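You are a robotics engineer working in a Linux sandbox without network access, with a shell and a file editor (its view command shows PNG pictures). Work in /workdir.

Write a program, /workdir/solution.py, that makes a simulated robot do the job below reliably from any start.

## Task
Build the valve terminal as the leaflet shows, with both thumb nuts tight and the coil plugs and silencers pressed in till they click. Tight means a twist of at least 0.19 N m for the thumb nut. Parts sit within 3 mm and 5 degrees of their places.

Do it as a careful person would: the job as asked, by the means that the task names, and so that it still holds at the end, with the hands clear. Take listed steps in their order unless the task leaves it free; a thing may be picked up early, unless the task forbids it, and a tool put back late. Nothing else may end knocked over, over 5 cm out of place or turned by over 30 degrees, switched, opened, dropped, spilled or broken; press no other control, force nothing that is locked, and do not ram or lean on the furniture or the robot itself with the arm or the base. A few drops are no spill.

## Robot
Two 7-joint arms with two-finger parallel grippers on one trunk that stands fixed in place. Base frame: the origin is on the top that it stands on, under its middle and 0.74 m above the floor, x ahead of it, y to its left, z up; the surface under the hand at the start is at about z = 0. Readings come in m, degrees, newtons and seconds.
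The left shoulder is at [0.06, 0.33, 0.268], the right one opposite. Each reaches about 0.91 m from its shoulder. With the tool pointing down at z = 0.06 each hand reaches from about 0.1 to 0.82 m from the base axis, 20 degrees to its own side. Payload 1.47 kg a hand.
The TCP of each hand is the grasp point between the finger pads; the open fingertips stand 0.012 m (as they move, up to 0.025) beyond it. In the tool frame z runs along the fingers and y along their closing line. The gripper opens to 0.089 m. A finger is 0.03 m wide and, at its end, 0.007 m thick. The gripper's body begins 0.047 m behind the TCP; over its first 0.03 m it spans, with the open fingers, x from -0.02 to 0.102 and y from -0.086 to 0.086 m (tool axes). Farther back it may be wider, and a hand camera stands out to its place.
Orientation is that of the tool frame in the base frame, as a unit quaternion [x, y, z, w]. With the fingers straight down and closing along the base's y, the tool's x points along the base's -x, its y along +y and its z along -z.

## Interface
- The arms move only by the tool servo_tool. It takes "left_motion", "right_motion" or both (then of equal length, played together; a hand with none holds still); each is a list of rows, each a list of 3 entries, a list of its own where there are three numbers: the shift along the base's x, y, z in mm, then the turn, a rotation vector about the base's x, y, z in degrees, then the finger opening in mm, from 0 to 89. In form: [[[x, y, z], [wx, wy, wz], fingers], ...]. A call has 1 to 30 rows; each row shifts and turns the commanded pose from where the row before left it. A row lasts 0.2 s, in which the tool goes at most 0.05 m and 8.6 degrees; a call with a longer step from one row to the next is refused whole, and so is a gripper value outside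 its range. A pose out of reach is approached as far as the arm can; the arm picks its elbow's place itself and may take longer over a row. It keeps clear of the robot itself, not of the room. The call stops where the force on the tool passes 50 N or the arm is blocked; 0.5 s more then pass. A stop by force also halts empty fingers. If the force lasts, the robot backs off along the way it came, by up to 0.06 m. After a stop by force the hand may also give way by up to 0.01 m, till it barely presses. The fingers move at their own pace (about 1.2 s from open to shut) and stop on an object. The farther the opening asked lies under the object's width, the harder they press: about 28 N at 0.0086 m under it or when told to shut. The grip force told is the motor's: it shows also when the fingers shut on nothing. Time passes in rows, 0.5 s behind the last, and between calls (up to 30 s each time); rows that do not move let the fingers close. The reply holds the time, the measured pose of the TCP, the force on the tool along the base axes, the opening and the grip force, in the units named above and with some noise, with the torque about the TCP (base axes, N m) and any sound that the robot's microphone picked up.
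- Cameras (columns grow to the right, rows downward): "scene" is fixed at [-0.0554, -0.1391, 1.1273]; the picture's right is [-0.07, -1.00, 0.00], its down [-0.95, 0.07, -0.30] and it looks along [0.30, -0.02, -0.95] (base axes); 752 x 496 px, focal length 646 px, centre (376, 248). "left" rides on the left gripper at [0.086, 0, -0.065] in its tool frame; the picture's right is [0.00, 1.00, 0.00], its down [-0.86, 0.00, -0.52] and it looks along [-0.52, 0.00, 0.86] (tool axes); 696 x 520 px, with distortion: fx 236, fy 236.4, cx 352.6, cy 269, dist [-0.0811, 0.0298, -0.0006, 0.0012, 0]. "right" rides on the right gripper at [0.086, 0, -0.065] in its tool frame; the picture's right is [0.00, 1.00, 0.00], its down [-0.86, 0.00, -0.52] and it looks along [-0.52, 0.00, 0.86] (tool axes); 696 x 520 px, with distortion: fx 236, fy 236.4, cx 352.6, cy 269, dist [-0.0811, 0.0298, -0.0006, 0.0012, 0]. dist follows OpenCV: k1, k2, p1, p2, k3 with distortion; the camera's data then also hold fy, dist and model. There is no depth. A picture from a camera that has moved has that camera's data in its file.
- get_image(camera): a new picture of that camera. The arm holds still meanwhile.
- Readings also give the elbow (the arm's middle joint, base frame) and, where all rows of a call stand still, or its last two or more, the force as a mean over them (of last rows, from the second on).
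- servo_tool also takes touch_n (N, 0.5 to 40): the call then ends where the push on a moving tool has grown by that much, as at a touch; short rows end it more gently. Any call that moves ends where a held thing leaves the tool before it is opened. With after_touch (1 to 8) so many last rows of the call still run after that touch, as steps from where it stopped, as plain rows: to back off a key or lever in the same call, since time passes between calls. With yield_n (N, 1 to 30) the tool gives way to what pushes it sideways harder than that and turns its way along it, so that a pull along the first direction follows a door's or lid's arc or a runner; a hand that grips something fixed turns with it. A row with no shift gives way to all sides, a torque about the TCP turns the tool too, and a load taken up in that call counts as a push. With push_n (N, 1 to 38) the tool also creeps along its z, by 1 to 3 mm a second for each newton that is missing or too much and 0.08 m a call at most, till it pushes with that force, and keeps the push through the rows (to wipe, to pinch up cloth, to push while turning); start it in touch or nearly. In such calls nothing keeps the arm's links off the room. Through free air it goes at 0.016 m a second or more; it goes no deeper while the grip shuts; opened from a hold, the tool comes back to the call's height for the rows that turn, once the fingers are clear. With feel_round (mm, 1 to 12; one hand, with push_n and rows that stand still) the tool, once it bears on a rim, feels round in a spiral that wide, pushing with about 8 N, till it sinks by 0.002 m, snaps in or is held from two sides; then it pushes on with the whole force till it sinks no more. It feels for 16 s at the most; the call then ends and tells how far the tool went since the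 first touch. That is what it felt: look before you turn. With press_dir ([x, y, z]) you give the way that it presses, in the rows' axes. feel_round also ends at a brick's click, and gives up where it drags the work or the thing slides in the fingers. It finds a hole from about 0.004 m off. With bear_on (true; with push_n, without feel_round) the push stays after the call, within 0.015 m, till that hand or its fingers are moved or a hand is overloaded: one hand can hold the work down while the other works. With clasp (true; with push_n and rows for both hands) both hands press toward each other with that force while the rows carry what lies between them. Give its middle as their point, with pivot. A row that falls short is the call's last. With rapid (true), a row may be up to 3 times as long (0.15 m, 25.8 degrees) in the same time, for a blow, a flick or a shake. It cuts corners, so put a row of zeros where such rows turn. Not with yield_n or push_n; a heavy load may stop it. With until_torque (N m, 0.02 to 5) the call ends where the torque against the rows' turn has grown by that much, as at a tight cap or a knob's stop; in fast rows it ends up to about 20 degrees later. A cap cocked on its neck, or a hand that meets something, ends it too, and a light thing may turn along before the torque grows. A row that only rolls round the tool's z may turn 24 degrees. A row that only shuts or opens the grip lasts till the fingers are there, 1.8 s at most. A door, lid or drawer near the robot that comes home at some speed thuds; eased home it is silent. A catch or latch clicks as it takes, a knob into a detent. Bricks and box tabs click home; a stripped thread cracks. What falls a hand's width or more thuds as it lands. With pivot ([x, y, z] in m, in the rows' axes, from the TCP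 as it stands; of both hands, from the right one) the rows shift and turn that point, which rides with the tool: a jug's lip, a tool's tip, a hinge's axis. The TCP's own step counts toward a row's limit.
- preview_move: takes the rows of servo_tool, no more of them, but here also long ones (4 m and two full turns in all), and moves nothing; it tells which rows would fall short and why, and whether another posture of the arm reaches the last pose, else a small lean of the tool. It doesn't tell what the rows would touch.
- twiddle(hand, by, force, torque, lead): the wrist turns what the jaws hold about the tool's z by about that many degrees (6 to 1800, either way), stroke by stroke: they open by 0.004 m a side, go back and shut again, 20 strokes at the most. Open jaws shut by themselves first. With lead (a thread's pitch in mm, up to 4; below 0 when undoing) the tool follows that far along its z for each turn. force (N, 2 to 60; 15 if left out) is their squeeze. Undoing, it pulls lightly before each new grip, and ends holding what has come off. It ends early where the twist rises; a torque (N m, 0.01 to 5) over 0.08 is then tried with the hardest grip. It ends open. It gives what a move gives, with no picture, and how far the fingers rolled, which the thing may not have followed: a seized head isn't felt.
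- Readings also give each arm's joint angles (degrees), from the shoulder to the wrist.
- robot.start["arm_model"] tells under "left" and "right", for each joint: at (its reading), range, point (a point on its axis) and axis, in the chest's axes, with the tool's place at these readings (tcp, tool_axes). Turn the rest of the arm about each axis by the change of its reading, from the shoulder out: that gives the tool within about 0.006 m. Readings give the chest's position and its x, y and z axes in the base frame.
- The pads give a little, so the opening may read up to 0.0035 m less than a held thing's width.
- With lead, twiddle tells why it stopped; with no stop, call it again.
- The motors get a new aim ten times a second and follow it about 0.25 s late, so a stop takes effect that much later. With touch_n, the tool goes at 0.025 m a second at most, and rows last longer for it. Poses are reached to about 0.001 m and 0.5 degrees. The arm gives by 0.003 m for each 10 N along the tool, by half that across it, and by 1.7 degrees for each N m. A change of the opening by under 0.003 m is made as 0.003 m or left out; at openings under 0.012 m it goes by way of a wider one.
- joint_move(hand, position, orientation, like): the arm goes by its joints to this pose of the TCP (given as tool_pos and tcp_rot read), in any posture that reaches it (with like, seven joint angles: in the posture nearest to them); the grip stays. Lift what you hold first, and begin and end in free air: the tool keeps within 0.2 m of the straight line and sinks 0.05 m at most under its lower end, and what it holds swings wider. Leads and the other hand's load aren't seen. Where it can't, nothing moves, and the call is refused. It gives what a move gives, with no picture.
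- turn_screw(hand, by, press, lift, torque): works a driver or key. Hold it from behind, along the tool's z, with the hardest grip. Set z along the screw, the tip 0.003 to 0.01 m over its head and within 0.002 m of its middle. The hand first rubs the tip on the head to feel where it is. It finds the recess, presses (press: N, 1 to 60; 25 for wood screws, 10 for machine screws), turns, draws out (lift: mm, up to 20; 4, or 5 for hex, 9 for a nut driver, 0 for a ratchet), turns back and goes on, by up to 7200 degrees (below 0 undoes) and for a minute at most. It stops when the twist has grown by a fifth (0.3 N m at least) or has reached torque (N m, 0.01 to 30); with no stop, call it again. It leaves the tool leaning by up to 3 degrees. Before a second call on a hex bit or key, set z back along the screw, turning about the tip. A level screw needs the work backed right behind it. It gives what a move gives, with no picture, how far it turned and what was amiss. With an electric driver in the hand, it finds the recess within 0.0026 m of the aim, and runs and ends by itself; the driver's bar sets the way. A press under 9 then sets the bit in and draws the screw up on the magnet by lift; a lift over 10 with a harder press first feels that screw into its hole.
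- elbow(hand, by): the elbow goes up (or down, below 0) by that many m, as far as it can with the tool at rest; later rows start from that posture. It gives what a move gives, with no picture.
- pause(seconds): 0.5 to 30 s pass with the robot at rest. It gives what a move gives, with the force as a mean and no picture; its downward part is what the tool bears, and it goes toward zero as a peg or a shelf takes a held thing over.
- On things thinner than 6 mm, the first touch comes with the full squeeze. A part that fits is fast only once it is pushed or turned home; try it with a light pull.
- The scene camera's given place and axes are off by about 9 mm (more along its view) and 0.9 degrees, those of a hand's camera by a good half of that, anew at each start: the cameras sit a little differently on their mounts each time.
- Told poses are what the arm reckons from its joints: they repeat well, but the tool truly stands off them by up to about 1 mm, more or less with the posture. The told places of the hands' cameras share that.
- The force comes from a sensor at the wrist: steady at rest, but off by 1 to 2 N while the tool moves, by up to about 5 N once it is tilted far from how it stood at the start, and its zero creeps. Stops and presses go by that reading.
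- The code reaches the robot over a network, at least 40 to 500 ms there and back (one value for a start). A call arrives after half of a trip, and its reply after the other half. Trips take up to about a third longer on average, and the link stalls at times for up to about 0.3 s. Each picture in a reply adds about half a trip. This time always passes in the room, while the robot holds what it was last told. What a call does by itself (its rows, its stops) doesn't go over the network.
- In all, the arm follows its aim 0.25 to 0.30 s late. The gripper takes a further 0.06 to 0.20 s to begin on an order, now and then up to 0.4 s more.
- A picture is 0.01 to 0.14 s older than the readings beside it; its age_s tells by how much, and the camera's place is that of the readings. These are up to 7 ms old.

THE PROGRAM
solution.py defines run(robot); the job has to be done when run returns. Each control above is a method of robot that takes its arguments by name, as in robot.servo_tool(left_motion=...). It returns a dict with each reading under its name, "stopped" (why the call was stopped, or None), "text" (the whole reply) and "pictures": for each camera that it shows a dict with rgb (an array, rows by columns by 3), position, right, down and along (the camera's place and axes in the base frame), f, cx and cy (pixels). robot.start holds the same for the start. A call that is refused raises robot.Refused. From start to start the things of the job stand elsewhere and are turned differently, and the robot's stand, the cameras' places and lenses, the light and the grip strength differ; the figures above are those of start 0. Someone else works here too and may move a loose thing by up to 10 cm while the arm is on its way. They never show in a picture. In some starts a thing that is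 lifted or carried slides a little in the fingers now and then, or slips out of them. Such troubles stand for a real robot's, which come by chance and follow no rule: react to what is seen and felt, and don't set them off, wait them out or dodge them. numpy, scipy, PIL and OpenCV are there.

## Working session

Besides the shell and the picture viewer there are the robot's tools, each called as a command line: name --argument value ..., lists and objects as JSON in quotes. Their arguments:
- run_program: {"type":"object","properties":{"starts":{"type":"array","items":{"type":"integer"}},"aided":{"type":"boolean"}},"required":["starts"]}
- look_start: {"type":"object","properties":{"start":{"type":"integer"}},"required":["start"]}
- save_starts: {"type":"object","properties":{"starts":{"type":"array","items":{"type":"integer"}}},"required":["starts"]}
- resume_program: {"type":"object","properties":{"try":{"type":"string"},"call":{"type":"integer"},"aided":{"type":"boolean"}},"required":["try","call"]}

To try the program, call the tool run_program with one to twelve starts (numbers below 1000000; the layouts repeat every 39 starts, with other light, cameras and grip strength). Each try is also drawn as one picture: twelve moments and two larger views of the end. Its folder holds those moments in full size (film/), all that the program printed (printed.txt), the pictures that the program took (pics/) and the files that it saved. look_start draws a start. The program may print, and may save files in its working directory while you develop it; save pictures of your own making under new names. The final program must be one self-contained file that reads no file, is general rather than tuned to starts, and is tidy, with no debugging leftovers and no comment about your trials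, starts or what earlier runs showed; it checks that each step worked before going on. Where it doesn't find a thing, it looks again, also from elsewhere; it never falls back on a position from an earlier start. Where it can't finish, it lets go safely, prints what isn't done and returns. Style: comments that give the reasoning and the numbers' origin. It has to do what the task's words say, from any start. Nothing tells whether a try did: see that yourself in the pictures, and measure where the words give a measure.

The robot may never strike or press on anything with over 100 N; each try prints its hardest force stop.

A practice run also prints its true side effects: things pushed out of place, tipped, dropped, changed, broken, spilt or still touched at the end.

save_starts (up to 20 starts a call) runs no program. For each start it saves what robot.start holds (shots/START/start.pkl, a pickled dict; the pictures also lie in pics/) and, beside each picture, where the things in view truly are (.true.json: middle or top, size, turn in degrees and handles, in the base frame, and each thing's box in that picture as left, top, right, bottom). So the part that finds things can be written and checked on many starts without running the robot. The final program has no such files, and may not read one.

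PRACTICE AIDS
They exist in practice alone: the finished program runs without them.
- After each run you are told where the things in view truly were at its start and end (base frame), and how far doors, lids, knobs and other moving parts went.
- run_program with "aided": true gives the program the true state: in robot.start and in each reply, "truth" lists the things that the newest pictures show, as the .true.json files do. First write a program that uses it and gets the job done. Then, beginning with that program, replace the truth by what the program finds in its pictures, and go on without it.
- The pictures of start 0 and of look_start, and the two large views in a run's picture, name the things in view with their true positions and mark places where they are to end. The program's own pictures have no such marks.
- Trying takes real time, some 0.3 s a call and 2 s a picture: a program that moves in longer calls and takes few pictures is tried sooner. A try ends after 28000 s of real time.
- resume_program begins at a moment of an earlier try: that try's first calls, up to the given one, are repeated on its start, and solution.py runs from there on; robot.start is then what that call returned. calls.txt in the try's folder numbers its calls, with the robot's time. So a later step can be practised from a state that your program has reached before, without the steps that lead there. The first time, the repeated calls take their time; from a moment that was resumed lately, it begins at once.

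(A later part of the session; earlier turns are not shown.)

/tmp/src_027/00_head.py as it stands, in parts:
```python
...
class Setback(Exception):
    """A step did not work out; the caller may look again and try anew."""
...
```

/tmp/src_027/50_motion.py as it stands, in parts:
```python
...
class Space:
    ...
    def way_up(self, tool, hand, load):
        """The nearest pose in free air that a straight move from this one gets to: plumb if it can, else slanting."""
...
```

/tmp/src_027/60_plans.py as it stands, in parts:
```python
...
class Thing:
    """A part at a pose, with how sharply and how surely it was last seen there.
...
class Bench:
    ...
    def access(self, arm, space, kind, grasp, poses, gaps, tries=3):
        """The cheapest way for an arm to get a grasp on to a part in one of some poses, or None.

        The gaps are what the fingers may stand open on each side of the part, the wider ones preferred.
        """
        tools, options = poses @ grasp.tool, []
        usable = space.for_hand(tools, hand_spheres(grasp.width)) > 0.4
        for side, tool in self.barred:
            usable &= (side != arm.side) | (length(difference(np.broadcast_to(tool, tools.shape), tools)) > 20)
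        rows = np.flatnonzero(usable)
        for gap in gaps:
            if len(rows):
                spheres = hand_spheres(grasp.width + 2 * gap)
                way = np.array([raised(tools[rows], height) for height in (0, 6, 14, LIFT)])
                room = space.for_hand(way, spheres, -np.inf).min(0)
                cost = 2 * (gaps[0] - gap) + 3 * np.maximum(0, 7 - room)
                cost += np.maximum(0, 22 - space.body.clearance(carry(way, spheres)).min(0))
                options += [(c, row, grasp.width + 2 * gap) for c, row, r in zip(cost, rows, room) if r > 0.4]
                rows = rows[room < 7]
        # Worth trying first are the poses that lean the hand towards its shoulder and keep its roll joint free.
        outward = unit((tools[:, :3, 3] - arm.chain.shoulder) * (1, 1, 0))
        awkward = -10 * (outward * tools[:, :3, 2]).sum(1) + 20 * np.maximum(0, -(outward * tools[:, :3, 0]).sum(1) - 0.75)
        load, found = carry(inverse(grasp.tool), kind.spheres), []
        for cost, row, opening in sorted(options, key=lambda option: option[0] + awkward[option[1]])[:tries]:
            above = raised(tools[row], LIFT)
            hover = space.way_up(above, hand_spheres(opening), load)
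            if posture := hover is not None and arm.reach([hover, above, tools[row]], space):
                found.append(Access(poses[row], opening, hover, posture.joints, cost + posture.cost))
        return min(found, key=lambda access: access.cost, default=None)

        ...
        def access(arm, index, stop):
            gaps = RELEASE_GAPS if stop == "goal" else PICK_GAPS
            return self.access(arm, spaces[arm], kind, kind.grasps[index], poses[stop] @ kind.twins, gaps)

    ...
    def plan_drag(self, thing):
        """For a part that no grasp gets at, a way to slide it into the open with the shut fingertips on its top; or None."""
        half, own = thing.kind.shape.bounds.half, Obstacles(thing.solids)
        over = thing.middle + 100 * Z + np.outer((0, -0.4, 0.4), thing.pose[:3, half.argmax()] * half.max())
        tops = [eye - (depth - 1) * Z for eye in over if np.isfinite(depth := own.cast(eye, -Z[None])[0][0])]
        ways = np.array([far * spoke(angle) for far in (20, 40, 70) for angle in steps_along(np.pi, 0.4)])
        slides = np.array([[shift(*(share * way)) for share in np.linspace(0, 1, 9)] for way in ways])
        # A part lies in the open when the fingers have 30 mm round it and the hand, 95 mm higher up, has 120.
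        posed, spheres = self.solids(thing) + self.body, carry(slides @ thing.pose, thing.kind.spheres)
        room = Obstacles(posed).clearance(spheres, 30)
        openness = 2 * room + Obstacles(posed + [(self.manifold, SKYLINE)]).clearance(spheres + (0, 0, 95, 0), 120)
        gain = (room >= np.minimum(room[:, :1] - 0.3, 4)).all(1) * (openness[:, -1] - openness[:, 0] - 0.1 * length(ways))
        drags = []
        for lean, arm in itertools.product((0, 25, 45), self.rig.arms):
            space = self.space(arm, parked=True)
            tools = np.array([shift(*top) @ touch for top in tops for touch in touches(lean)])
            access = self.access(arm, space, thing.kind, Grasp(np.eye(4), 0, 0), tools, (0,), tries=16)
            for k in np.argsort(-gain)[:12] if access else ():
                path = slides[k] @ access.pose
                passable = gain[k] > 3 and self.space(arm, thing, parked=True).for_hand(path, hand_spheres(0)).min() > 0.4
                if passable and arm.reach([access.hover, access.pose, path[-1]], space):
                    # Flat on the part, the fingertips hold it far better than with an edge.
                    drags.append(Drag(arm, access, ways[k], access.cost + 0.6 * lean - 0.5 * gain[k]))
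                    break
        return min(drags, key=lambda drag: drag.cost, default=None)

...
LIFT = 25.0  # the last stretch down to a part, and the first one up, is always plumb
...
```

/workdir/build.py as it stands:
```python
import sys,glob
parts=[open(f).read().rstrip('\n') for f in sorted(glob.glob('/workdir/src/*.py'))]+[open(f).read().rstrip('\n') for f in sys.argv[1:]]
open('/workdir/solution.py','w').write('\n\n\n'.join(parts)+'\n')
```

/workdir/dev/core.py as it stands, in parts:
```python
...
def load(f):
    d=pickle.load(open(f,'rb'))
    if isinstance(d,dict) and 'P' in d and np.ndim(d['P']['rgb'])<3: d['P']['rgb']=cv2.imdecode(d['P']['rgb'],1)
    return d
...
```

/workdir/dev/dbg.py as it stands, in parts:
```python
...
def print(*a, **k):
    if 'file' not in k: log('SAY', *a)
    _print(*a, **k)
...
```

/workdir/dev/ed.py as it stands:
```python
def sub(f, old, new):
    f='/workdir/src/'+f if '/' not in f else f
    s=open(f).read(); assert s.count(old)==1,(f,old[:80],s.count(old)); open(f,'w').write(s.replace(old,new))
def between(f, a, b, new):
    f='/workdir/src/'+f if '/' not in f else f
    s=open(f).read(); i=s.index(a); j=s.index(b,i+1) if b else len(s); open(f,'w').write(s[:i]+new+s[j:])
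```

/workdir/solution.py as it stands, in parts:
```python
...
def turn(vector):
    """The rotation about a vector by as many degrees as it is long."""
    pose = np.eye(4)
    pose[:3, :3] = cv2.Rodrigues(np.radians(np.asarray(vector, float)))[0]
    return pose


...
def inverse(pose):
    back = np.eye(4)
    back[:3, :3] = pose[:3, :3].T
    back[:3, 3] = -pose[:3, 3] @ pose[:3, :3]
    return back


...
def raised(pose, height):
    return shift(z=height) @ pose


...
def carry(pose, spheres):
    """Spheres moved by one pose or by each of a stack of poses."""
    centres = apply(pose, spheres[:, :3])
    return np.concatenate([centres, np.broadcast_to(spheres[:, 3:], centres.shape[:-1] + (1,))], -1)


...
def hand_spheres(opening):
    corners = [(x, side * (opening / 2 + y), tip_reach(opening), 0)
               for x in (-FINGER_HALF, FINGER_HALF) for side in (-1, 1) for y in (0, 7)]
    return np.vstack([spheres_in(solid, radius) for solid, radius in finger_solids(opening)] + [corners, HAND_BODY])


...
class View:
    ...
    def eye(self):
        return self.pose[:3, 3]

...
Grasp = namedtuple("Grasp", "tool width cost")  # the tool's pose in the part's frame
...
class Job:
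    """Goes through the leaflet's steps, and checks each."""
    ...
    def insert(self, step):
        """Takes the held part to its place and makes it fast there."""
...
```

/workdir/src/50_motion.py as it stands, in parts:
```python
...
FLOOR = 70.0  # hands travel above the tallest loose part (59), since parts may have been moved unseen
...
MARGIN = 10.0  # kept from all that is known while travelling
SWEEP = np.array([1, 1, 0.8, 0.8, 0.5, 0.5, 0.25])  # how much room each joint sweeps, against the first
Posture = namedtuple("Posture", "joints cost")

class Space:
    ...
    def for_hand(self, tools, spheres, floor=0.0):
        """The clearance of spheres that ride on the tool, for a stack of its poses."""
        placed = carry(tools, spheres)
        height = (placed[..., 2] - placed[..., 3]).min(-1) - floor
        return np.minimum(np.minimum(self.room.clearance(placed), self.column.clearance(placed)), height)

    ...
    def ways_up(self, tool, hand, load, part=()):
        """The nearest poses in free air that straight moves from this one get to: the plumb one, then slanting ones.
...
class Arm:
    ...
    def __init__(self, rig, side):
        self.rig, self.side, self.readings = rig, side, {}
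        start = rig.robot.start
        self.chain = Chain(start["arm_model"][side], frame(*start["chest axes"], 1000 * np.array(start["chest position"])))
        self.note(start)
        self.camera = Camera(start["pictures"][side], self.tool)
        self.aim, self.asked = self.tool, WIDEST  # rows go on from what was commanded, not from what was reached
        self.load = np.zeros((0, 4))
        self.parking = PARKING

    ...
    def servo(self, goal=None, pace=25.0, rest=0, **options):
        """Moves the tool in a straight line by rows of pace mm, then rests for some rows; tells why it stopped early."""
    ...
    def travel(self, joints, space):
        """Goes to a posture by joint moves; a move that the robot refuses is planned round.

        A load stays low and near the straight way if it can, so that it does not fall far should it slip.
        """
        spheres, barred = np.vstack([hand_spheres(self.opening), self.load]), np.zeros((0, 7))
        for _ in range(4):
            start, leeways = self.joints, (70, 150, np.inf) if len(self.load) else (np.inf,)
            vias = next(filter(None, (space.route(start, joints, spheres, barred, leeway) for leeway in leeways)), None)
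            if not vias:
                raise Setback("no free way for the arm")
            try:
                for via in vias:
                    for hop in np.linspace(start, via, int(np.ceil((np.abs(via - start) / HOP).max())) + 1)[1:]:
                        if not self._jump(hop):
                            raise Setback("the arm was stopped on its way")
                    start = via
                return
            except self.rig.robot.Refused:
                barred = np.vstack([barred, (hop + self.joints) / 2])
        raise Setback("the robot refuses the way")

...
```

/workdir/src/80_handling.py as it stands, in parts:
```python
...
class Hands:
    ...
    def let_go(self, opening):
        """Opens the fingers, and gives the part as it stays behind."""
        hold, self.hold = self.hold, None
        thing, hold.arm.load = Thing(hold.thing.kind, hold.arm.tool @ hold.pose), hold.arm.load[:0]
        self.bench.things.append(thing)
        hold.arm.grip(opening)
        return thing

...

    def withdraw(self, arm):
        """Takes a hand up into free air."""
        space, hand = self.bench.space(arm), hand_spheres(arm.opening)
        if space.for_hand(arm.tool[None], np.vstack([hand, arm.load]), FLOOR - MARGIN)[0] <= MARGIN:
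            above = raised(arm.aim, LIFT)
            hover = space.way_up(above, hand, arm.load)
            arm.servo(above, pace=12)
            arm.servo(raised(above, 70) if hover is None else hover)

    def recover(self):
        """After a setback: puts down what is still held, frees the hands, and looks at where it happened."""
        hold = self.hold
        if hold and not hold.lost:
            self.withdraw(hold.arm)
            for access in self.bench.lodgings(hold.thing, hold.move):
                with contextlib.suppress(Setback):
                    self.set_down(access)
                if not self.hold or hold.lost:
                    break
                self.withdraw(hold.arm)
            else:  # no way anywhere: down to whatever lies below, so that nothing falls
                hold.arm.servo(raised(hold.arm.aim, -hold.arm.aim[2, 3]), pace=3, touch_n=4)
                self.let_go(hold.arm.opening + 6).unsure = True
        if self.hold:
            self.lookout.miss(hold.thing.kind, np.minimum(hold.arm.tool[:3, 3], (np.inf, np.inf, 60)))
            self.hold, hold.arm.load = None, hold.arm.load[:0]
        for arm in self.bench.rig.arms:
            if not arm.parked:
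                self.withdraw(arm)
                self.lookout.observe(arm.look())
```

```bash
cd /workdir; export OMP_NUM_THREADS=1; python - <<'E'
import sys; sys.path.insert(0,'dev')
from ed import *
sub('60_plans.py','''        load, found = carry(inverse(grasp.tool), kind.spheres), []
''','''        load, found = carry(inverse(grasp.tool), kind.spheres if kind else NO_LOAD), []
''')
sub('60_plans.py','''            above = raised(tools[row], LIFT)
            hover = space.way_up(above, hand_spheres(opening), load)
''','''            above, part = raised(tools[row], LIFT), Thing(kind, poses[row]).solids if kind else ()
            hover = next(space.ways_up(above, hand_spheres(opening), load, part), None)
''')
sub('60_plans.py','access = self.access(arm, space, thing.kind, Grasp(np.eye(4), 0, 0), tools, (0,), tries=16)','access = self.access(arm, space, None, Grasp(np.eye(4), 0, 0), tools, (0,), tries=16)')
sub('60_plans.py','''        The gaps are what the fingers may stand open on each side of the part, the wider ones preferred.
''','''        The gaps are what the fingers may stand open on each side of the part, the wider ones preferred.
        With no kind of part given, the poses are the tool's own.
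''')
sub('50_motion.py','Posture = namedtuple(','NO_LOAD = np.zeros((0, 4))  # a load is the spheres of a held part, in the tool\'s frame\nPosture = namedtuple(')
sub('50_motion.py','        self.load = np.zeros((0, 4))\n','        self.load = NO_LOAD\n')
sub('80_handling.py','Thing(hold.thing.kind, hold.arm.tool @ hold.pose), hold.arm.load[:0]','Thing(hold.thing.kind, hold.arm.tool @ hold.pose), NO_LOAD')
sub('80_handling.py','self.hold, hold.arm.load = None, hold.arm.load[:0]','self.hold, hold.arm.load = None, NO_LOAD')
between('80_handling.py','    def withdraw(','    def recover(','''    def withdraw(self, arm):
        """Takes a hand up into free air. Close to its own body the robot may refuse the plumb way, but not a slanting one."""
        space, hand = self.bench.space(arm), hand_spheres(arm.opening)
        if space.for_hand(arm.tool[None], np.vstack([hand, arm.load]), FLOOR - MARGIN)[0] <= MARGIN:
            arm.servo(raised(arm.aim, LIFT), pace=12)
            for hover in itertools.chain(space.ways_up(arm.aim, hand, arm.load), [raised(arm.aim, 70)]):
                if not arm.servo(hover, touch_n=10):
                    break

''')
E
cat > dev/x_stuck.py <<'E'


def run(robot):
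    job = Job(robot) if "arm_model" in robot.start else None
    print(list(robot.start.keys()))
    st = robot.start
    print(st.get('right_tool_pos'), st.get('right_joint angles'), st.get('right_tcp_rot'))
    for ang in [None] + list(range(0, 360, 45)):
        way = Z + (0 if ang is None else 0.8 * turn(ang * Z)[:3, 0])
        r = robot.preview_move(right_motion=[[(20 * way).tolist(), [0, 0, 0], 0]] * 4)
        print(ang, r['text'][:400].replace('\n', ' | '))
    if job:
        arm = job.rig.arms[1]
        arm.asked = 0
        print(arm.tool.round(2))
        job.hands.withdraw(arm)
        print(arm.tool.round(2), arm.joints)
E
python build.py dev/dbg.py dev/x_stuck.py; grep -n "def run" solution.py; sed -n 1,60p dev/dbg.py
```

```text
2361:    def run_down(self, step):
2416:def run(robot):
2506:def run(robot):
2514:def run(robot):
import pickle, os, time, traceback
np.set_printoptions(suppress=True, precision=2, linewidth=250)
LOG = open('log.txt', 'w')
def log(*a): print(*a, file=LOG, flush=True)
SKIP = ('left_', 'right_', 'chest', 't:', 'left joints', 'right joints')
G = dict(n=0, pics=0, truth=[], job=None, t0=time.time())
_call = Rig.call
def _logged(self, control, **a):
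    try: r = _call(self, control, **a)
    except self.robot.Refused as e:
        G['n'] += 1; log('   REFUSED', control, e, np.round(a.get('like', 0))); raise
    G['n'] += 1
    if r.get('truth') is not None and r.get('pictures'): G['truth'] = r['truth']
    keys = {k: v for k, v in r.items() if not k.startswith(SKIP) and not k.startswith('stopped') and k not in ('text', 'pictures', 'truth', 't', 'stopped', 'taken')}
    side = a.get('hand') or a.get('camera') or ('left' if 'left_motion' in a else 'right')
    arm = self.arms[side == 'right']
    opts = {k: v for k, v in a.items() if not k.endswith('_motion') and k not in ('position', 'orientation', 'like', 'hand', 'camera', 'press_dir')}
    extra = 'dq %.1f' % np.abs(arm.joints - a['like']).max() if control == 'joint_move' else ''
    if control == 'get_image':
        G['pics'] += 1; job = G['job']; P = dict(r['pictures'][side]); P['rgb'] = cv2.imencode('.png', np.asarray(P['rgb'], np.uint8))[1]
        h = job.hands.hold
        pickle.dump(dict(P=P, truth=r.get('truth'), state={k: v for k, v in self.arms[0].readings.items() if k not in ('pictures', 'truth', 'text', 'arm_model')},
                         things=[(t.kind.name, t.pose, t.fitted, t.sharpness, t.trust) for t in job.bench.things], fitted=list(job.fitted), n=G['n'],
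                         hold=h and (h.thing.kind.name, h.pose, tuple(h.move.grasp))), open('%03d_%s.pkl' % (G['pics'], side[0]), 'wb'))
        log('  #%d PIC %03d_%s' % (G['n'], G['pics'], side[0]), 'by', traceback.extract_stack()[-3].name); return r
    log('  #%d %.0fs %s %s' % (G['n'], self.arms[0].readings['t'], control[:5], side[0]), opts or '', arm.tool[:3, 3].round(1), 'F', arm.force, 'w %.1f' % arm.opening, 'T', arm.torque, 'q', arm.joints.round().astype(int), 'dR', difference(G.get('ref', arm.tool), arm.tool)[3:].round(1) if control != 'joint_move' and 'ref' in G else '', (r.get('stopped') or '')[:70], keys or '', extra)
    return r
Rig.call = _logged
def wrap(cls, name, after=None, before=None):
    old = getattr(cls, name)
    def new(self, *a, **k):
        b = before(self, *a, **k) if before else None
        r = old(self, *a, **k)
        if after: after(self, r, b, *a, **k)
        return r
    setattr(cls, name, new)
def truth_near(c, d=20): return [(u['name'][-6:], (1000 * np.array(u['centre']) - c).round(1), u['yaw'], u['tilt']) for u in G['truth'] if length(1000 * np.array(u['centre']) - c) < d]
def _begun(self, *a):
    b = self.bench; pickle.dump((b.manifold, [x.camera.mount for x in b.rig.arms]), open('cal.pkl', 'wb')); pickle.dump(self.sheets[0][0], open('tent.pkl', 'wb'))
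    log('BEGUN M', b.manifold[:2, 3], round(heading(b.manifold), 1), len(self.sightings), 'tent', self.sheets[0][0][:2, 3], [difference(x.camera.told_mount, x.camera.mount) for x in b.rig.arms])
wrap(Lookout, 'begin', _begun)
def _obs(self, r, b, view):
    old, t0 = b; now = self.bench.things
    f = lambda t: '%s(%.0f,%.0f,%.0f|%.0f,%.0f s%.1f t%.1f%s)' % (t.kind.name.replace('silencer holder', 'holder')[:5], *t.middle, heading(t.pose), np.degrees(np.arccos(np.clip(t.pose[2, 2], -1, 1))), t.sharpness, t.trust, '?' * t.unsure)
    log('   obs %d things %.1fs' % (len(now), time.time() - t0), ' '.join('-' + f(t) for t in old if t not in now and not any(length(u.middle - t.middle) < 8 and u.kind is t.kind for u in now)), ' '.join('+' + f(t) for t in now if t not in old))
wrap(Lookout, 'observe', _obs, lambda self, *a: (list(self.bench.things), time.time()))
def _rec(evidences, kind, point, places):
    t0 = time.time(); r = _reconstruct(evidences, kind, point, places)
    log('STUDY', kind.name, point.round(), len(evidences), 'views ->', r and (r.middle.round(1), 'up', r.pose[2, :3].round(2), 'yaw %.0f' % heading(r.pose)), '%.0fs' % (time.time() - t0), 'truth', truth_near(r.middle if r else point, 20 if r else 80)); return r
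_reconstruct, reconstruct = reconstruct, _rec
wrap(Job, 'lose', None, lambda self, step: log('LOSE', step.name, 'b %.2f' % G.get('backing', 0), truth_near(apply(self.bench.manifold @ step.place, step.kind.shape.middle), 40)))
wrap(Lookout, 'search', None, lambda self: log('SEARCH'))
wrap(Lookout, 'inspect', lambda self, r, b, t: r and log('INSPECTED', t.kind.name, t.middle))
wrap(Hands, 'drag', lambda self, r, b, t, d: log('   truth after', truth_near(b, 80)), lambda self, t, d: (log('DRAG', t.kind.name, t.middle.round(), d.arm.side, 'way', d.way.round(), 'tool z', d.access.pose[:3, 2], 'cost %.0f' % d.access.cost), t.middle)[1])
wrap(Job, 'attempt', lambda self, r, b, task: log('DONE' if r else 'AGAIN', task.name, '%.0fs' % self.rig.arms[0].readings['t']))
wrap(Hands, 'pick', None, lambda self, t, m: log('PICK', t.kind.name, t.middle.round(), m.arm.side, 'fits' if m.fits else 'STAGE to %s' % m.place.pose[:3, 3].round(), 'cost %.0f %.0f %.0f' % (m.grasp.cost, m.pick.cost, m.place.cost), 'real %.0f' % (time.time() - G['t0'])))
def _held(self, r, b, thing, move):
    tm = shift(*self.shape.middle); log('   hold vs plan', difference(inverse(move.grasp.tool) @ tm, self.pose @ tm))
wrap(Hold, '__init__', _held)
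def _meas(self, r, b, view):
```

```bash
cd /workdir; sed -n 60,100p dev/dbg.py; ls dev/*.py | tr '\n' ' '; grep -ln "arm_model" dev/*.py; ls runs | tail -20
```

```text
def _meas(self, r, b, view):
    tm = shift(*self.shape.middle); log('   measure %.2f' % r, difference(b @ tm, self.pose @ tm), 'truth', truth_near(apply(view.tool @ self.pose, self.shape.middle)))
wrap(Hold, 'measure', _meas, lambda self, v: self.pose)
wrap(Job, 'manifold_in', lambda self, r, b, view, step, *a: log('   manifold', difference(self.bench.manifold @ step.place, r @ step.place)))
wrap(Job, 'seat', lambda self, r, b, step, arm, tool: log('SEAT', step.name, r, 'from', b, 'to', difference(tool, arm.tool)), lambda self, step, arm, tool: (G.update(ref=tool), difference(tool, arm.tool))[1])
wrap(Job, 'come_over', lambda self, r, b, *a: G.update(ref=r[1]))
wrap(Hands, 'withdraw', lambda *a: G.pop('ref', 0))
wrap(Job, 'locate', lambda self, r, b, step, arm: log('   locate %.1f b %.2f' % (r, G['backing']), truth_near(apply(self.bench.manifold @ step.place, step.kind.shape.middle))))
_bf = best_fit
def best_fit(*a):
    r = _bf(*a); G['backing'] = r[1]; return r
_refine = refine
def refine(view, thing, cover, prior):
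    p = thing.middle; r = _refine(view, thing, cover, prior)
    if prior is not ON_TABLE: log('   low %.2f' % r, thing.middle - p, 'truth', truth_near(thing.middle))
    return r
_print = print
def print(*a, **k):
    if 'file' not in k: log('SAY', *a)
    _print(*a, **k)
wrap(Job, '__init__', lambda self, r, b, robot: (G.update(job=self), pickle.dump(robot.start, open('start.pkl', 'wb'))))
_run = run
def run(robot):
    try: _run(robot)
    except Exception: log(traceback.format_exc()); raise
    finally: print('real %.0f cpu %.0f sim %.0f calls %d pics %d fitted %d' % (time.time() - G['t0'], time.process_time(), G['job'].rig.arms[0].readings['t'], G['n'], G['pics'], len(G['job'].fitted)))
dev/ba.py dev/ba2.py dev/col1.py dev/colplot.py dev/colplot2.py dev/colstat.py dev/core.py dev/dbg.py dev/devlib.py dev/dims.py dev/dims2.py dev/dims3.py dev/dims4.py dev/ed.py dev/fm.py dev/leaf.py dev/leaf2.py dev/mech1.py dev/mech2.py dev/mech3.py dev/recal.py dev/rect.py dev/selfc.py dev/show.py dev/simplan.py dev/stress.py dev/t1.py dev/t10.py dev/t11.py dev/t12.py dev/t13.py dev/t14.py dev/t15.py dev/t16.py dev/t17.py dev/t18.py dev/t19.py dev/t2.py dev/t20.py dev/t21.py dev/t22.py dev/t23.py dev/t24.py dev/t25.py dev/t26.py dev/t27.py dev/t3.py dev/t30.py dev/t31.py dev/t32.py dev/t33.py dev/t34.py dev/t4.py dev/t40.py dev/t41.py dev/t42.py dev/t43.py dev/t44.py dev/t45.py dev/t46.py dev/t47.py dev/t48.py dev/t5.py dev/t50.py dev/t51.py dev/t52.py dev/t53.py dev/t54.py dev/t55.py dev/t6.py dev/t60.py dev/t61.py dev/t62.py dev/t63.py dev/t64.py dev/t65.py dev/t66.py dev/t7.py dev/t8.py dev/t9.py dev/truthfit.py dev/und.py dev/x1.py dev/x2.py dev/x_stuck.py dev/xlib.py dev/dbg.py
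dev/devlib.py
dev/t1.py
dev/t3.py
dev/t5.py
dev/x_stuck.py
027_start48
027_start49
027_start53
027_start54
027_start55
027_start56
027_start57
027_start58
028_start40
028_start41
028_start42
028_start43
028_start44
028_start50
028_start51
028_start52
028_start57
028_start92
028_start93
028_start94
```

```bash
cd /workdir; export OMP_NUM_THREADS=1; python - <<'E'
import pickle, numpy as np
d=pickle.load(open('runs/028_start44/start.pkl','rb'))
keep={k:(np.array(v).tolist() if not isinstance(v,dict) else v) for k,v in d.items() if k.startswith(('chest','arm_model'))}
pics={s:{k:np.array(v).tolist() for k,v in d['pictures'][s].items() if k in('f','fy','cx','cy','dist','right','down','along','position')} for s in('left','right')}
import json
keep=json.loads(json.dumps(keep,default=lambda o:np.array(o).tolist()))
open('dev/x_stuck.py','w').write('''

class Proxy:
    def __init__(self, robot):
        self.robot, self.start = robot, dict(%r, **{k: v for k, v in robot.start.items() if k != 'pictures'})
        self.start['pictures'] = {s: dict(p, rgb=np.zeros((520, 696, 3))) for s, p in %r.items()}
    def __getattr__(self, name): return getattr(self.robot, name)
def run(robot):
    job = Job(Proxy(robot)); st = robot.start
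    print(st.get('right_tool_pos'), st.get('right_joint angles'), st.get('right_tcp_rot'))
    for ang in [None] + list(range(0, 360, 45)):
        way = Z + (0 if ang is None else 0.8 * turn(ang * Z)[:3, 0])
        r = robot.preview_move(right_motion=[[(20 * way).tolist(), [0, 0, 0], 0]] * 4)
        print(ang, r['text'][:300].replace('\\n', ' | '))
    arm = job.rig.arms[1]
    arm.asked = 0
    print(arm.tool.round(2))
    job.hands.withdraw(arm)
    print(arm.tool.round(2), arm.joints)
    print(open('log.txt').read())
''' % (keep,pics))
E
python build.py dev/dbg.py dev/x_stuck.py; python -c "import solution"; (timeout 500 python dev/simplan.py - "range(0,4)" 0 2>&1 | tail -30)
```

```text
0 early [('silencer', 'put')] 9s
2 early [('white valve', 'put')] 4s
3 early [('clamp bar', 'drag [-22.  33.   0.] lean 0')] 13s
n 56 fail 0 moves Counter({1: 40, 2: 16}) flipped 0 noroute 0 time 2.5 max 20.0
leeways Counter({70: 72}) height pct [142.13 173.65 181.1  183.86] len [280.04 563.61 728.53 898.9 ] time [0.18 0.55 1.1  1.67]
```

resume_program --try "028_start44" --call 562 --aided true

```text
start 44: the program ran to its end; ended at 1462 s after 12 calls; force stops 0; side effects: vt plug is still touched; picture: runs/029_start44/film.png
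truly, at the start (base frame, m): solenoid valve middle [0.171, -0.101, 0.03], turned 130.0 degrees; solenoid valve middle [0.249, 0.074, 0.03], turned -6.0 degrees; solenoid valve middle [0.066, -0.088, 0.03], turned -15.0 degrees; solenoid valve middle [0.32, 0.007, 0.03], turned -11.0 degrees; blanking block middle [0.088, 0.129, 0.015], turned -178.0 degrees; clamp bar middle [0.362, -0.178, 0.005], turned 93.0 degrees; thumb nut middle [0.346, -0.671, 0.009], turned -161.0 degrees; silencer middle [0.568, -0.495, 0.008], turned -11.0 degrees; silencer middle [0.393, -0.383, 0.008], turned -47.0 degrees; coil plug middle [0.07, -0.587, 0.009], turned 122.0 degrees; coil plug middle [0.319, -0.473, 0.009], turned -17.0 degrees; coil plug middle [0.197, -0.724, 0.009], turned -176.0 degrees; coil plug middle [0.189, -0.381, 0.009], turned -8.0 degrees; leaflet middle [0.576, -0.223, 0.133], turned -83.0 degrees
truly, at the end (base frame, m): solenoid valve middle [0.3, -0.158, 0.06], turned -90.0 degrees; solenoid valve middle [0.301, -0.302, 0.06], turned -90.0 degrees; solenoid valve middle [0.3, -0.23, 0.06], turned -90.0 degrees; solenoid valve middle [0.3, -0.194, 0.06], turned -90.0 degrees; blanking block middle [0.3, -0.266, 0.045], turned -90.0 degrees; clamp bar middle [0.288, -0.23, 0.065], turned 90.0 degrees; thumb nut middle [0.288, -0.108, 0.078], turned 146.0 degrees; thumb nut middle [0.288, -0.352, 0.078], turned -55.0 degrees; silencer middle [0.568, -0.495, 0.008], turned -11.0 degrees; silencer middle [0.393, -0.383, 0.008], turned -47.0 degrees; coil plug middle [0.07, -0.587, 0.009], turned 122.0 degrees; coil plug middle [0.316, -0.194, 0.095], turned 0.0 degrees; coil plug middle [0.316, -0.158, 0.095], turned 90.0 degrees; coil plug middle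 [0.098, -0.463, 0.084], turned 139.0 degrees; silencer holder middle [0.395, -0.52, 0.009], turned -90.0 degrees
82   -0.     -0.57   33.4 ]
 [   0.      0.      0.      1.  ]]
[[  -0.21    0.93   -0.3   104.5 ]
 [   0.53    0.37    0.76 -477.5 ]
 [   0.82   -0.     -0.57  102.9 ]
 [   0.      0.      0.      1.  ]] [ 16.2  44.4 -85.4 143.8  24.2  95.2 144.1]
SAY [0.1045, -0.4216, 0.0334] [17.2, 46.2, -72.8, 153.1, 36.6, 84.9, 144.2] [0.498, 0.733, 0.26, -0.383]
SAY None right hand would fall short: row 1, 2, 3, 4 (row 1: the arm would meet the robot's body; short by 0.02 m and 0.0 degrees; another posture of the arm reaches the last pose)
SAY 0 every row is in reach
SAY 45 right hand would fall short: row 1, 2, 3, 4 (row 1: the arm would meet the robot's body; short by 0.026 m and 0.0 degrees; no clear posture reaches the last pose from here; it does with the tool turned by [6.0, -16.0, -25.0] degrees about the base axes)
SAY 90 right hand would fall short: row 1, 2, 3, 4 (row 1: the arm would meet the robot's body; short by 0.026 m and 0.0 degrees; no clear posture reaches the last pose from here)
SAY 135 right hand would fall short: row 1, 2, 3, 4 (row 1: the arm would meet the robot's body; short by 0.026 m and 0.0 degrees; no clear posture reaches the last pose from here)
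SAY 180 right hand would fall short: row 1, 2, 3, 4 (row 1: the arm would meet the robot's body; short by 0.026 m and 0.0 degrees; another posture of the arm reaches the last pose)
SAY 225 every row is in reach
SAY 270 every row is in reach
SAY 315 every row is in reach
SAY [[  -0.21    0.93   -0.3   104.5 ]
 [   0.53    0.37    0.76 -421.6 ]
 [   0.82   -0.     -0.57   33.4 ]
 [   0.      0.      0.      1.  ]]
  #1 1456s servo r  [ 104.5 -421.7   33.5] F [ 0.6 -0.2  0. ] w 18.0 T [0.01 0.06 0.05] q [ 17  46 -73 153  37  85 144] dR   {'right hand out of reach, approached as far as the arm can': "row 1 (row 1: the arm would meet the robot's body; short by 0.008 m and 0.0 degrees)"} 
  #2 1457s servo r {'touch_n': 10} [ 104.5 -421.7   33.5] F [ 0.7 -0.2 -0.1] w 18.0 T [0.03 0.07 0.05] q [ 17  46 -73 153  37  85 144] dR   {'right hand out of reach, approached as far as the arm can': "row 1 (row 1: the arm would meet the robot's body; short by 0.023 m and 0.0 degrees)"} 
  #3 1461s servo r {'touch_n': 10} [ 104.5 -477.5  102.9] F [ 0.4  0.2 -0.1] w 18.0 T [0.   0.06 0.04] q [ 16  44 -85 144  24  95 144] dR    
SAY [[  -0.21    0.93   -0.3   104.5 ]
 [   0.53    0.37    0.76 -477.5 ]
 [   0.82   -0.     -0.57  102.9 ]
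 [   0.      0.      0.      1.  ]] [ 16.2  44.4 -85.4 143.8  24.2  95.2 144.1]
```

```bash
cd /workdir; python - <<'E'
import sys; sys.path.insert(0,'dev')
from ed import *
sub('50_motion.py','''        spheres, barred = np.vstack([hand_spheres(self.opening), self.load]), np.zeros((0, 7))
''','''        spheres, barred = np.vstack([hand_spheres(self.opening), self.load]), np.zeros((0, 7))
        if carry(self.tool, spheres)[:, 2].min() < FLOOR / 2:  # a joint move may sink on its way
            raise Setback("the hand is not in free air")
''')
E
cat src/45_evidence.py src/65_manifold.py src/68_reading.py
```

```text
# ---------------------------------------------------------------- telling things by their colours

SHADES = np.array(list(PALETTE.values()), np.float32)
TABLE_TOP, LIGHT, BRASS, GLINT = (list(PALETTE).index(name) for name in ("table", "light", "brass", "glint"))
STRAY = 1.5  # the density of colours that belong to no material, such as a blurred edge's; the materials' peak at 10 to 900
FARTHEST = 560.0  # from there a plug is seven pixels wide

# How a picture bears out a pose: the fit of its colours from -1 to 1, the share of it that shows,
# and how sharply it is seen (pixels per mm, marked down if partly hidden).
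Appraisal = namedtuple("Appraisal", "fit share sharpness")


def density(tones, colours):
    """How common these tones (two chroma axes and log brightness) are on these materials."""
    hue, hue_scatter, dim, dim_saturation, bright, bright_saturation, scatter = np.moveaxis(SHADES[colours], -1, 0)
    cosine, sine = np.cos(np.radians(hue)), np.sin(np.radians(hue))
    u, v, light = np.moveaxis(tones, -1, 0)
    within = np.clip(light, dim, bright)
    saturation = dim_saturation + (within - dim) * ((bright_saturation - dim_saturation) / (bright - dim))
    off = (((v * cosine - u * sine) / hue_scatter) ** 2 + ((u * cosine + v * sine - saturation) / scatter) ** 2
           + ((light - within) / 0.12) ** 2)
    return (1 + off / 6) ** -5 / (2 * np.pi * hue_scatter * scatter * (bright - dim))


class Evidence:
    """A picture read against the known scene, which is drawn at half size: how far off each pixel is, and how well explained."""

    def __init__(self, view, posed):
        self.view, self.posed, self.masks = view, [], {}
        self.rays = view.camera.coarse_rays @ view.pose[:3, :3].T
        self.shape = tuple(view.size[::-1] // 2)
        self.depth, self.colours = np.full(self.shape, np.inf), np.full(self.shape, -1)
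        self.paint(posed)
        small = cv2.resize(view.rgb, self.shape[::-1], interpolation=cv2.INTER_AREA)
        table = small[(self.colours == TABLE_TOP) & (self.depth < 600)]
        if len(table) > 4000 or view.camera.table_colour is None:
            view.camera.table_colour = np.median(table if len(table) else small.reshape(-1, 3), axis=0)
        # Against a true grey, the table's beige has 7 % more red and 13 % less blue than green.
        rgb = (view.rgb + 6) * (np.float32([1.07, 1, 0.87]) / (view.camera.table_colour + 6))
        light = rgb.mean(2, keepdims=True)
        self.tones = np.dstack([rgb / light @ np.float32([[0.816, 0], [-0.408, 0.707], [-0.408, -0.707]]), np.log(light)])
        self.coarse_tones = cv2.resize(self.tones, self.shape[::-1], interpolation=cv2.INTER_AREA)

    def paint(self, posed):
        """Draws more solids into the known scene."""
        self.posed += posed
        depth, struck = Obstacles(posed).cast(self.view.eye, self.rays)
        colours = np.array([list(PALETTE).index(solid.colour) if solid.colour else -1 for _, solid in posed] + [-1])
        nearer = depth.reshape(self.shape) < self.depth
        self.depth[nearer], self.colours[nearer] = depth.reshape(self.shape)[nearer], colours[struck].reshape(self.shape)[nearer]

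    @staticmethod
    def gain(tones, colours, known):
        """From -1 to 1, how much better a material explains a tone than the known one; 0 where none is known."""
        new, old = density(tones, colours), density(tones, known)
        new = new + 0.5 * density(tones, GLINT) * (colours == BRASS)  # brass mirrors the lamp
        return (new - old - 0.3 * STRAY) / (new + old + STRAY) * (known >= 0)

    def judge(self, points, colours):
        """For points in the camera's frame: whether the picture can tell, and the gain of these materials there."""
        pixels = self.view.camera.pixels(points)
        column, row = np.clip(pixels + 0.5, 0, self.view.size - 1).astype(int).T
        known = self.colours[row // 2, column // 2]
        judged = self.view.shows(pixels) & (length(points) < self.depth[row // 2, column // 2] + 4) & (known >= 0)
        return judged, judged * self.gain(self.tones[row, column], colours, known)

    def weigh(self, shape, poses):
        """For a stack of a shape's poses, in pixels: what each explains, what of it can be judged, and all of it."""
        relative = (inverse(self.view.pose) @ poses).astype(np.float32)
        facing = shape.facing(-(relative[:, None, :3, 3] @ relative[:, :3, :3])[:, 0])
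        which, sample = np.nonzero(facing)
        points = apply(relative, shape.face_points)[which, sample].astype(np.float32)
        judged, gains = self.judge(points, shape.face_colours[sample])
        areas = facing[which, sample] * self.view.camera.focal[0] ** 2 / length(points) ** 3
        return [np.bincount(which, areas * share, len(poses)) for share in (gains, judged, 1)]

    def appraise(self, shape, pose):
        explained, judged, whole = (area[0] for area in self.weigh(shape, pose[None]))
        share = judged / max(whole, 1)
        return Appraisal(explained / max(judged, 1), share, self.view.scale(apply(pose, shape.middle)) * share ** 2)

    def patches(self, colours, anywhere=False):
        """The patches on the table, or anywhere, that one of these materials explains far better: their areas and pixels."""
        found = np.zeros(self.shape, np.uint8)
        for colour in map(list(PALETTE).index, colours):
            ground = ((self.colours >= 0) & (self.colours != colour) if anywhere else self.colours == TABLE_TOP) & (self.depth < FARTHEST)
            # Round each known outline lies a fringe of blur, and of what the drawing misses.
            ground = cv2.erode(ground.astype(np.uint8), np.ones((3, 3))) > 0
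            if (colour, anywhere) not in self.masks:
                self.masks[colour, anywhere] = np.zeros(self.shape, bool)
                self.masks[colour, anywhere][ground] = self.gain(self.coarse_tones[ground], colour, self.colours[ground]) > 0.5
            found |= self.masks[colour, anywhere] & ground
        labels = cv2.connectedComponents(cv2.morphologyEx(found, cv2.MORPH_OPEN, np.ones((2, 2))))[1].ravel()
        camera = self.view.camera
        sides = 2 * self.depth.ravel().clip(0, FARTHEST) * camera.coarse_rays[:, 2] ** 1.5 / camera.focal[0]
        return [(area, np.flatnonzero(labels == k)) for k, area in enumerate(np.bincount(labels, sides ** 2)) if k and area > 50]


def planar(values):
    """A stack of poses from rows of x, y and a turn about z."""
    poses = np.tile(np.eye(4), (len(values), 1, 1))
    cosine, sine = np.cos(np.radians(values[:, 2])), np.sin(np.radians(values[:, 2]))
    poses[:, :2, 3], poses[:, 0, 0], poses[:, 0, 1], poses[:, 1, 0], poses[:, 1, 1] = values[:, :2], cosine, -sine, sine, cosine
    return poses


def spatial(values):
    """A stack of poses from rows that go on, after those of planar(), with a tilt about x and y and with z."""
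    poses = planar(values)
    poses[:, :3, :3] = Rotation.from_rotvec(values[:, 3:] * (1, 1, 0), degrees=True).as_matrix() @ poses[:, :3, :3]
    poses[:, 2, 3] = values[:, 5]
    return poses


def climb(merit, values, half, steps=(3, 2.2, 1.7, 1.2, 0.9, 0.7), flips=False):
    """Breeds planar or spatial rows towards the highest merit, for a shape of these half sizes; gives the best and its merit."""
    chance, spread = np.random.default_rng(0), np.r_[np.sqrt(half[:2] / half[:2].min()), [60 / length(half)] * 3, 1]
    merits = merit(values)
    for step in steps:
        best = np.argsort(-merits)[:12]
        parents, (first, second, third) = values[best], chance.integers(len(best), size=(3, 70))
        # The difference of two good rows points along the ridge that they lie on; a flip tries the shape's other ways round.
        between = parents[second] - parents[third]
        between[:, 2] = (between[:, 2] + 45) % 90 - 45
        children = parents[first // 2] + between * chance.random((70, 1))
        noise = chance.normal(0, step * spread[:values.shape[1]], children.shape)
        noise[:, :3] = (planar(children)[:, :3, :3] @ noise[:, :3, None])[..., 0]
        children += noise
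        if flips:
            children[:9] = np.repeat(parents[:3], 3, 0)
            children[:9, 2] += np.tile([90, 180, 270], 3)
        values, merits = np.vstack([parents, children]), np.append(merits[best], merit(children))
    return values[merits.argmax()], merits.max()
# ---------------------------------------------------------------- finding the manifold and measuring the cameras

def spot_manifold(view, yaws):
    """The manifold's rough pose by its five dark gaskets, sought in the picture redrawn from above; None if they don't show."""
    cell, half, centre = 3.0, 190, 330 * X  # the stations then lie 12 cells apart
    steps = np.arange(-half, half + 1) * cell
    pixels = view.pixels(np.stack([*np.meshgrid(steps, steps), np.full((len(steps),) * 2, DECK)], -1) + centre)
    top = view.sample(np.log(view.rgb.mean(2) + 5), pixels)

    def best(yaws, scales):
        found = []
        for yaw, scale in itertools.product(yaws, scales):
            spin = cv2.getRotationMatrix2D((half, half), yaw, 1 / scale)
            turned = cv2.warpAffine(top, spin, top.shape, borderMode=cv2.BORDER_REPLICATE)
            gasket, deck = cv2.blur(turned, (7, 17)), cv2.blur(turned, (5, 17))
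            sides = np.array([np.roll(deck, at + side, 1) - np.roll(gasket, at, 1) for at in range(-24, 25, 12) for side in (-6, 6)])
            _, contrast, _, middle = cv2.minMaxLoc(np.minimum(sides.mean(0), sides.min(0) + 0.3))
            found.append((contrast, yaw, scale, middle))
        return max(found)

    # A camera that sits up to 20 mm off its told place shows the pattern up to a tenth larger or smaller.
    rough = best(yaws, (0.95, 1.05))[1]
    contrast, yaw, scale, middle = best(rough + np.arange(-3.0, 4), np.arange(0.89, 1.12, 0.02))
    if contrast < 0.55:  # the gaskets are darker than the deck by 0.7 to 1 in log brightness
        return None
    pose = shift(*centre) @ turn(yaw * Z) @ shift(*((np.array(middle) - half) * cell * scale))
    return shift(*((view.eye - apply(pose, DECK * Z)) * (1 - 1 / scale))) @ pose


def right_way_round(view, pose):
    """The gaskets look the same from both sides; the blue ports are at the back."""
    def blueness(candidate):
        rims = [(x + 6 * np.cos(a), y + 6 * np.sin(a), PORT_TOP) for x, y in PORTS for a in range(6)]
        pixels = view.pixels(apply(candidate, rims))
        rgb = view.sample(view.rgb, pixels[None])[0] + 5
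        return (np.log(rgb[:, 2] / rgb[:, 0]).clip(0) * view.shows(pixels)).sum()

    return max((pose, pose @ turn(180 * Z)), key=blueness)


# One picture's measure of the manifold: the pose in the camera's frame, and the information on it in base axes.
Sighting = namedtuple("Sighting", "view seen information")


def sight_manifold(view, known):
    """Measures the manifold in one picture; a known pose, if there is one, narrows the search for its heading."""
    cover = Obstacles(view.hand(12))
    pose = spot_manifold(view, np.arange(-180.0, 0, 4) if known is None else [heading(known)])
    if pose is None:
        return None
    pose = right_way_round(view, pose) if known is None else pose
    # The gaskets alone come first: the many parallel edges round the deck are easily taken for each other.
    prior = stiffness((20, 20, 20, 0.7, 0.7, 5))
    pose = fit_pose(GASKETS, pose, [(view, cover)], prior, (4, 3, 3, 2, 2))
    pose = fit_pose(MANIFOLD, pose, [(view, cover)], prior, (2.5, 2.5, 2, 2, 1.5, 1.5))
    match = match_edges(view, MANIFOLD, pose, cover, 1.5)
    if (match.weights * (np.abs(match.misses) < 0.6)).sum() < max(200, 0.5 * len(match.misses)):
        return None
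    information = normal_equations(match, pose[:3, 3], 1.5)[0] + 1e-3 * np.eye(6)
    # The arm truly stands up to 1 mm off its told pose, which no number of edge points averages out.
    doubt = np.linalg.inv(information) + np.diag(np.square([0.5, 0.5, 0.5, 0.2, 0.2, 0.1]))
    # Glare widens bright faces by a fraction of a pixel, which shows as an error in range: 0.5 mm at 250, 3 at 600.
    sight_line = pose[:3, 3] - view.eye
    doubt[:3, :3] += np.outer(sight_line, sight_line) * (8e-6 * length(sight_line)) ** 2
    return Sighting(view, inverse(view.pose) @ pose, np.linalg.inv(doubt))


def calibrate(cameras, sightings):
    """Sets the cameras' mounts so that all sightings show one manifold that stands on the table, and gives its pose."""
    first = sightings[0].view.pose @ sightings[0].seen
    weights = [np.linalg.cholesky(sighting.information).T for sighting in sightings]

    def settle(values):
        for camera, step in zip(cameras, values[3:].reshape(-1, 6)):
            camera.mount = moved(camera.told_mount, step)
        return shift(first[0, 3] + values[0], first[1, 3] + values[1]) @ turn((heading(first) + values[2]) * Z)

    def misses(values):
        pose = settle(values)
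        rows = [weight @ difference(pose, s.view.pose @ s.seen) for s, weight in zip(sightings, weights)]
        softened = [row / (1 + (length(row) / 6) ** 2) ** 0.25 for row in rows]  # one bad fit must not spoil the rest
        return np.concatenate(softened + [values[3:] / np.tile([10, 10, 10, 0.7, 0.7, 0.7], len(cameras))])

    return settle(least_squares(misses, np.zeros(3 + 6 * len(cameras))).x)
# ---------------------------------------------------------------- finding parts in a picture

# The materials that betray a part on the table, the least patch of them (mm2) that counts, and the parts that may be behind it.
SEEDS = [(("red",), 150, [CLAMP]), (("blue",), 60, [BLUE]), (("orange", "brown", "brass"), 50, [COIL_PLUG, MUFFLER, THUMB]),
         (("light", "dark", "black"), 150, [WHITE, BLUE, BLANK, STAND])]
# The one material by which a part gives itself away on other ground than the table.
TELLTALE = {WHITE: "black", BLUE: "blue", BLANK: "black", CLAMP: "red", THUMB: "brass", COIL_PLUG: "orange", MUFFLER: "brown"}
ON_TABLE = stiffness((3, 3, 0.01, 0.01, 0.01, 8))
ON_PLACE = stiffness((1, 1, 3, 0.5, 0.5, 0.5))


def refine(view, thing, cover, prior):
    """Fits a thing to the edges, which may lie up to 2.2 mm off at first, and gives their support."""
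    shape, reach = thing.kind.shape, max(2, 2.2 * view.scale(thing.middle))
    thing.pose = fit_pose(shape, thing.pose, [(view, cover)], prior, np.geomspace(reach, 1.5, 5))
    return support(shape, thing.pose, [(view, cover)])


def by_its_holes(thing, sights):
    """Turns the blanking block over, in thought, if its pin holes say so: nothing else tells its underside from its top."""
    spots = lattice(80) * 6

    def darkness(pose):
        total = 0.0
        for (view, cover), y in itertools.product(sights, PINS):
            points = apply(pose, np.column_stack([spots + (0, y), np.zeros(len(spots))]))
            hole, pixels = points.mean(0), view.pixels(points)
            wide_open = view.scale(hole) * (unit(hole - view.eye) @ pose[:3, 2]) > 0.35  # then it spans two pixels
            if wide_open and view.shows(pixels).all() and not cover.hide(view.eye, points).any():
                light = np.log(view.sample(view.rgb, pixels[None])[0].mean(1) + 5)
                # A hole is darker than the face round it by 0.45 to 2.2 in log brightness, grain by under 0.15.
                total += np.clip(np.median(light) - light[length(spots) < 2.5].min() - 0.28, -0.1, 0.3)
        return total

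    over = thing.pose @ shift(*2 * BLOCK.middle) @ turn(180 * Y)
    if thing.kind is BLANK and darkness(over) > darkness(thing.pose):
        thing.pose = over


def identify(evidence, patch, kinds, upset):
    """The part of one of these kinds, lying on the table, that best explains a patch, and its support.

    A part is taken to lie as it was laid out unless the picture clearly says otherwise or its kind is among the upset.
    """
    view, chance, found = evidence.view, np.random.default_rng(0), []
    for kind in kinds:
        shape = kind.shape
        for order, rest in enumerate(kind.rests):
            odds, count = (1, 400) if order == 0 else (0.95, 400) if kind in upset else (0.75, 120)
            # Each guess lays some point of the part, turned some way, on some pixel of the patch.
            guesses = np.column_stack([np.zeros((count, 2)), np.linspace(0, 360, count)])
            points = apply(planar(guesses) @ rest, chance.choice(shape.face_points, (count, 1)))[:, 0]
            rays = evidence.rays[chance.choice(patch, count)]
            guesses[:, :2] = (view.eye + rays * (points - view.eye)[:, 2:] / rays[:, 2:] - points)[:, :2]
            best, area = climb(lambda values: evidence.weigh(shape, planar(values) @ rest)[0], guesses,
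                               np.abs(rest[:3, :3]) @ shape.bounds.half, flips=True)
            found.append((odds * area, Thing(kind, planar(best[None])[0] @ rest)))
    found.sort(key=lambda each: -each[0])
    cover = Obstacles(evidence.posed)
    rivals = [(area, thing, refine(view, thing, cover, ON_TABLE)) for area, thing in found[:3] if area >= 0.7 * max(found[0][0], 0)]
    return max(rivals, key=lambda rival: rival[0] * (0.5 + rival[2]), default=(0, None, 0))[1:]


def reconcile(evidence, thing, backing, known):
    """Keeps what was known of a part that is found anew unless the picture says otherwise: it may not show the bar's ends."""
    view, shape, cover = evidence.view, thing.kind.shape, Obstacles(evidence.posed)
    for old in known:
        if old.kind is thing.kind and length(old.middle - thing.middle) < length(shape.bounds.half):
            kept = Thing(old.kind, old.pose)
            backings = np.array([refine(view, kept, cover, ON_TABLE), backing])
            merits = evidence.weigh(shape, np.array([kept.pose, thing.pose]))[0] * (0.5 + backings)
            if merits[0] > 0.96 * merits[1]:
                thing, backing = kept, backings[0]
    by_its_holes(thing, [(view, cover)])
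    return thing, backing


def detect(evidence, wanted, upset, known):
    """The parts of the wanted kinds that a picture shows besides its known scene, the largest patches taken first."""
    found, tried = [], {colours: np.zeros(len(evidence.rays), bool) for colours, _, _ in SEEDS}
    for _ in range(24):
        patches = [(area, patch, colours, kinds) for colours, least, kinds in SEEDS if wanted.intersection(kinds)
                   for area, patch in evidence.patches(colours) if area > least and tried[colours][patch].mean() < 0.5]
        if not patches:
            break
        _, patch, colours, kinds = max(patches, key=lambda each: each[0])
        tried[colours][patch] = True
        thing, backing = identify(evidence, patch, [kind for kind in kinds if kind in wanted], upset)
        if thing:
            thing, backing = reconcile(evidence, thing, backing, known)
            seen = evidence.appraise(thing.kind.shape, thing.pose)
            room = Obstacles(evidence.posed).clearance(carry(thing.pose, thing.kind.spheres))
            # True parts fit by 0.4 to 0.85 with a support of 0.5 to 1; shadows and slivers of other things fail in one of these.
            if min(seen.fit / 0.25, backing / 0.4, (seen.fit + backing) / 0.9, seen.share / 0.4) > 1 and room > -4:
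                thing.sharpness, thing.trust = seen.sharpness, seen.fit + backing + min(seen.sharpness, 1)
                evidence.paint(thing.solids)
                found.append(thing)
    return found


def laid_flat(kind, pose):
    """The pose of the rest on the table that a pose is close to, or None."""
    ups = (np.array(kind.rests)[:, None] @ kind.twins).reshape(-1, 4, 4)[:, 2]
    up, middle = ups[(ups[:, :3] @ pose[2, :3]).argmax()], apply(pose, kind.shape.middle)
    lean, height = np.cross(pose[:3, :3] @ up[:3], Z), up @ np.append(kind.shape.middle, 1)
    if length(lean) > 0.45 or abs(middle[2] - height) > 6:
        return None
    flat = turn(np.degrees(np.arcsin(length(lean))) * unit(lean)) @ pose
    return shift(*(np.append(middle[:2], height) - apply(flat, kind.shape.middle))) @ flat


def reconstruct(evidences, kind, point, places):
    """The part of a kind that several pictures show round a point, however it lies and on whatever; None if they show none.

    The places are the poses in which such parts are fitted.
    """
    shape, scene, chance = kind.shape, Obstacles(evidences[0].posed), np.random.default_rng(0)
    sights = [(evidence.view, Obstacles(evidence.posed)) for evidence in evidences]
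    # The part lies where the pictures' patches of its colours meet.
    cells = point * (1, 1, 0) + np.mgrid[-68:69:4, -68:69:4, 4:130:4].reshape(3, -1).T
    votes = sum(np.max([evidence.judge(apply(inverse(evidence.view.pose), cells), colour)[1] for colour in set(shape.face_colours)], 0)
                for evidence in evidences).reshape(35, 35, -1)
    cells = cells[np.argsort(-uniform_filter(votes, 3).ravel())[:100]]
    skin = np.column_stack([shape.edge_points, np.zeros(len(shape.edge_points))])[::len(shape.edge_points) // 120]

    def merit(poses, loose=True):
        """What a pose explains, less for each mm by which a loose part floats or is sunk into something."""
        explained, _, whole = np.sum([evidence.weigh(shape, poses) for evidence in evidences], 0)
        return explained - 0.04 * whole * loose * np.maximum(0, np.abs(scene.clearance(carry(poses, skin), 8)) - 1)

    found = []
    for rest in kind.rests + [np.eye(4)]:
        centred = shift(*-apply(rest, shape.middle)) @ rest
        guesses = np.column_stack([np.zeros((400, 2)), np.linspace(0, 360, 400),
                                   chance.normal(0, 25, (400, 2)) * chance.random((400, 1)) ** 2, np.zeros(400)])
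        guesses[:, [0, 1, 5]] = chance.choice(cells, 400) - 0.7 * apply(spatial(guesses) @ centred, chance.choice(shape.face_points, (400, 1)))[:, 0]
        best, area = climb(lambda values: merit(spatial(values) @ centred), guesses,
                           np.abs(rest[:3, :3]) @ shape.bounds.half, np.geomspace(4, 0.6, 14), flips=True)
        found.append((area, spatial(best[None])[0] @ centred))
    poses = [fit_pose(shape, pose, sights, stiffness((2, 2, 2, 6, 6, 6)), (3, 3, 2, 2, 1.5, 1.5))
             for _, pose in sorted(found, key=lambda each: -each[0])[:3]]
    flats = [fit_pose(shape, flat, sights, ON_TABLE, (2, 2, 1.5, 1.5)) for pose in poses if (flat := laid_flat(kind, pose)) is not None]
    placed = [fit_pose(shape, raised(place, height), sights, ON_PLACE, (3, 2, 2, 1.5, 1.5))
              for place in places if length((place[:3, 3] - point)[:2]) < 100 for height in (0, 4)]
    # A pose that is free in all six ways fits better by chance alone, and needs something besides the table to lean on.
    propped = Obstacles(evidences[0].posed[1:]).clearance(carry(np.array(poses), skin)) < 2.5
    odds, poses = np.append(np.where(propped, 0.85, 0.65), np.ones(len(flats + placed))), np.array(poses + flats + placed)
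    backings = np.array([support(shape, pose, sights) for pose in poses])
    merits = merit(poses, np.arange(len(poses)) < len(poses) - len(placed))
    best = (odds * merits * (0.5 + backings)).argmax()
    thing = Thing(kind, poses[best])
    by_its_holes(thing, sights)
    _, judged, whole = np.sum([evidence.weigh(shape, thing.pose[None]) for evidence in evidences], 0)[:, 0]
    thing.sharpness, fit = np.inf, merits[best] / max(judged, 1)
    return thing if min(fit / 0.15, backings[best] / 0.35, (fit + backings[best]) / 0.8, judged / whole / 0.25) > 1 else None
```

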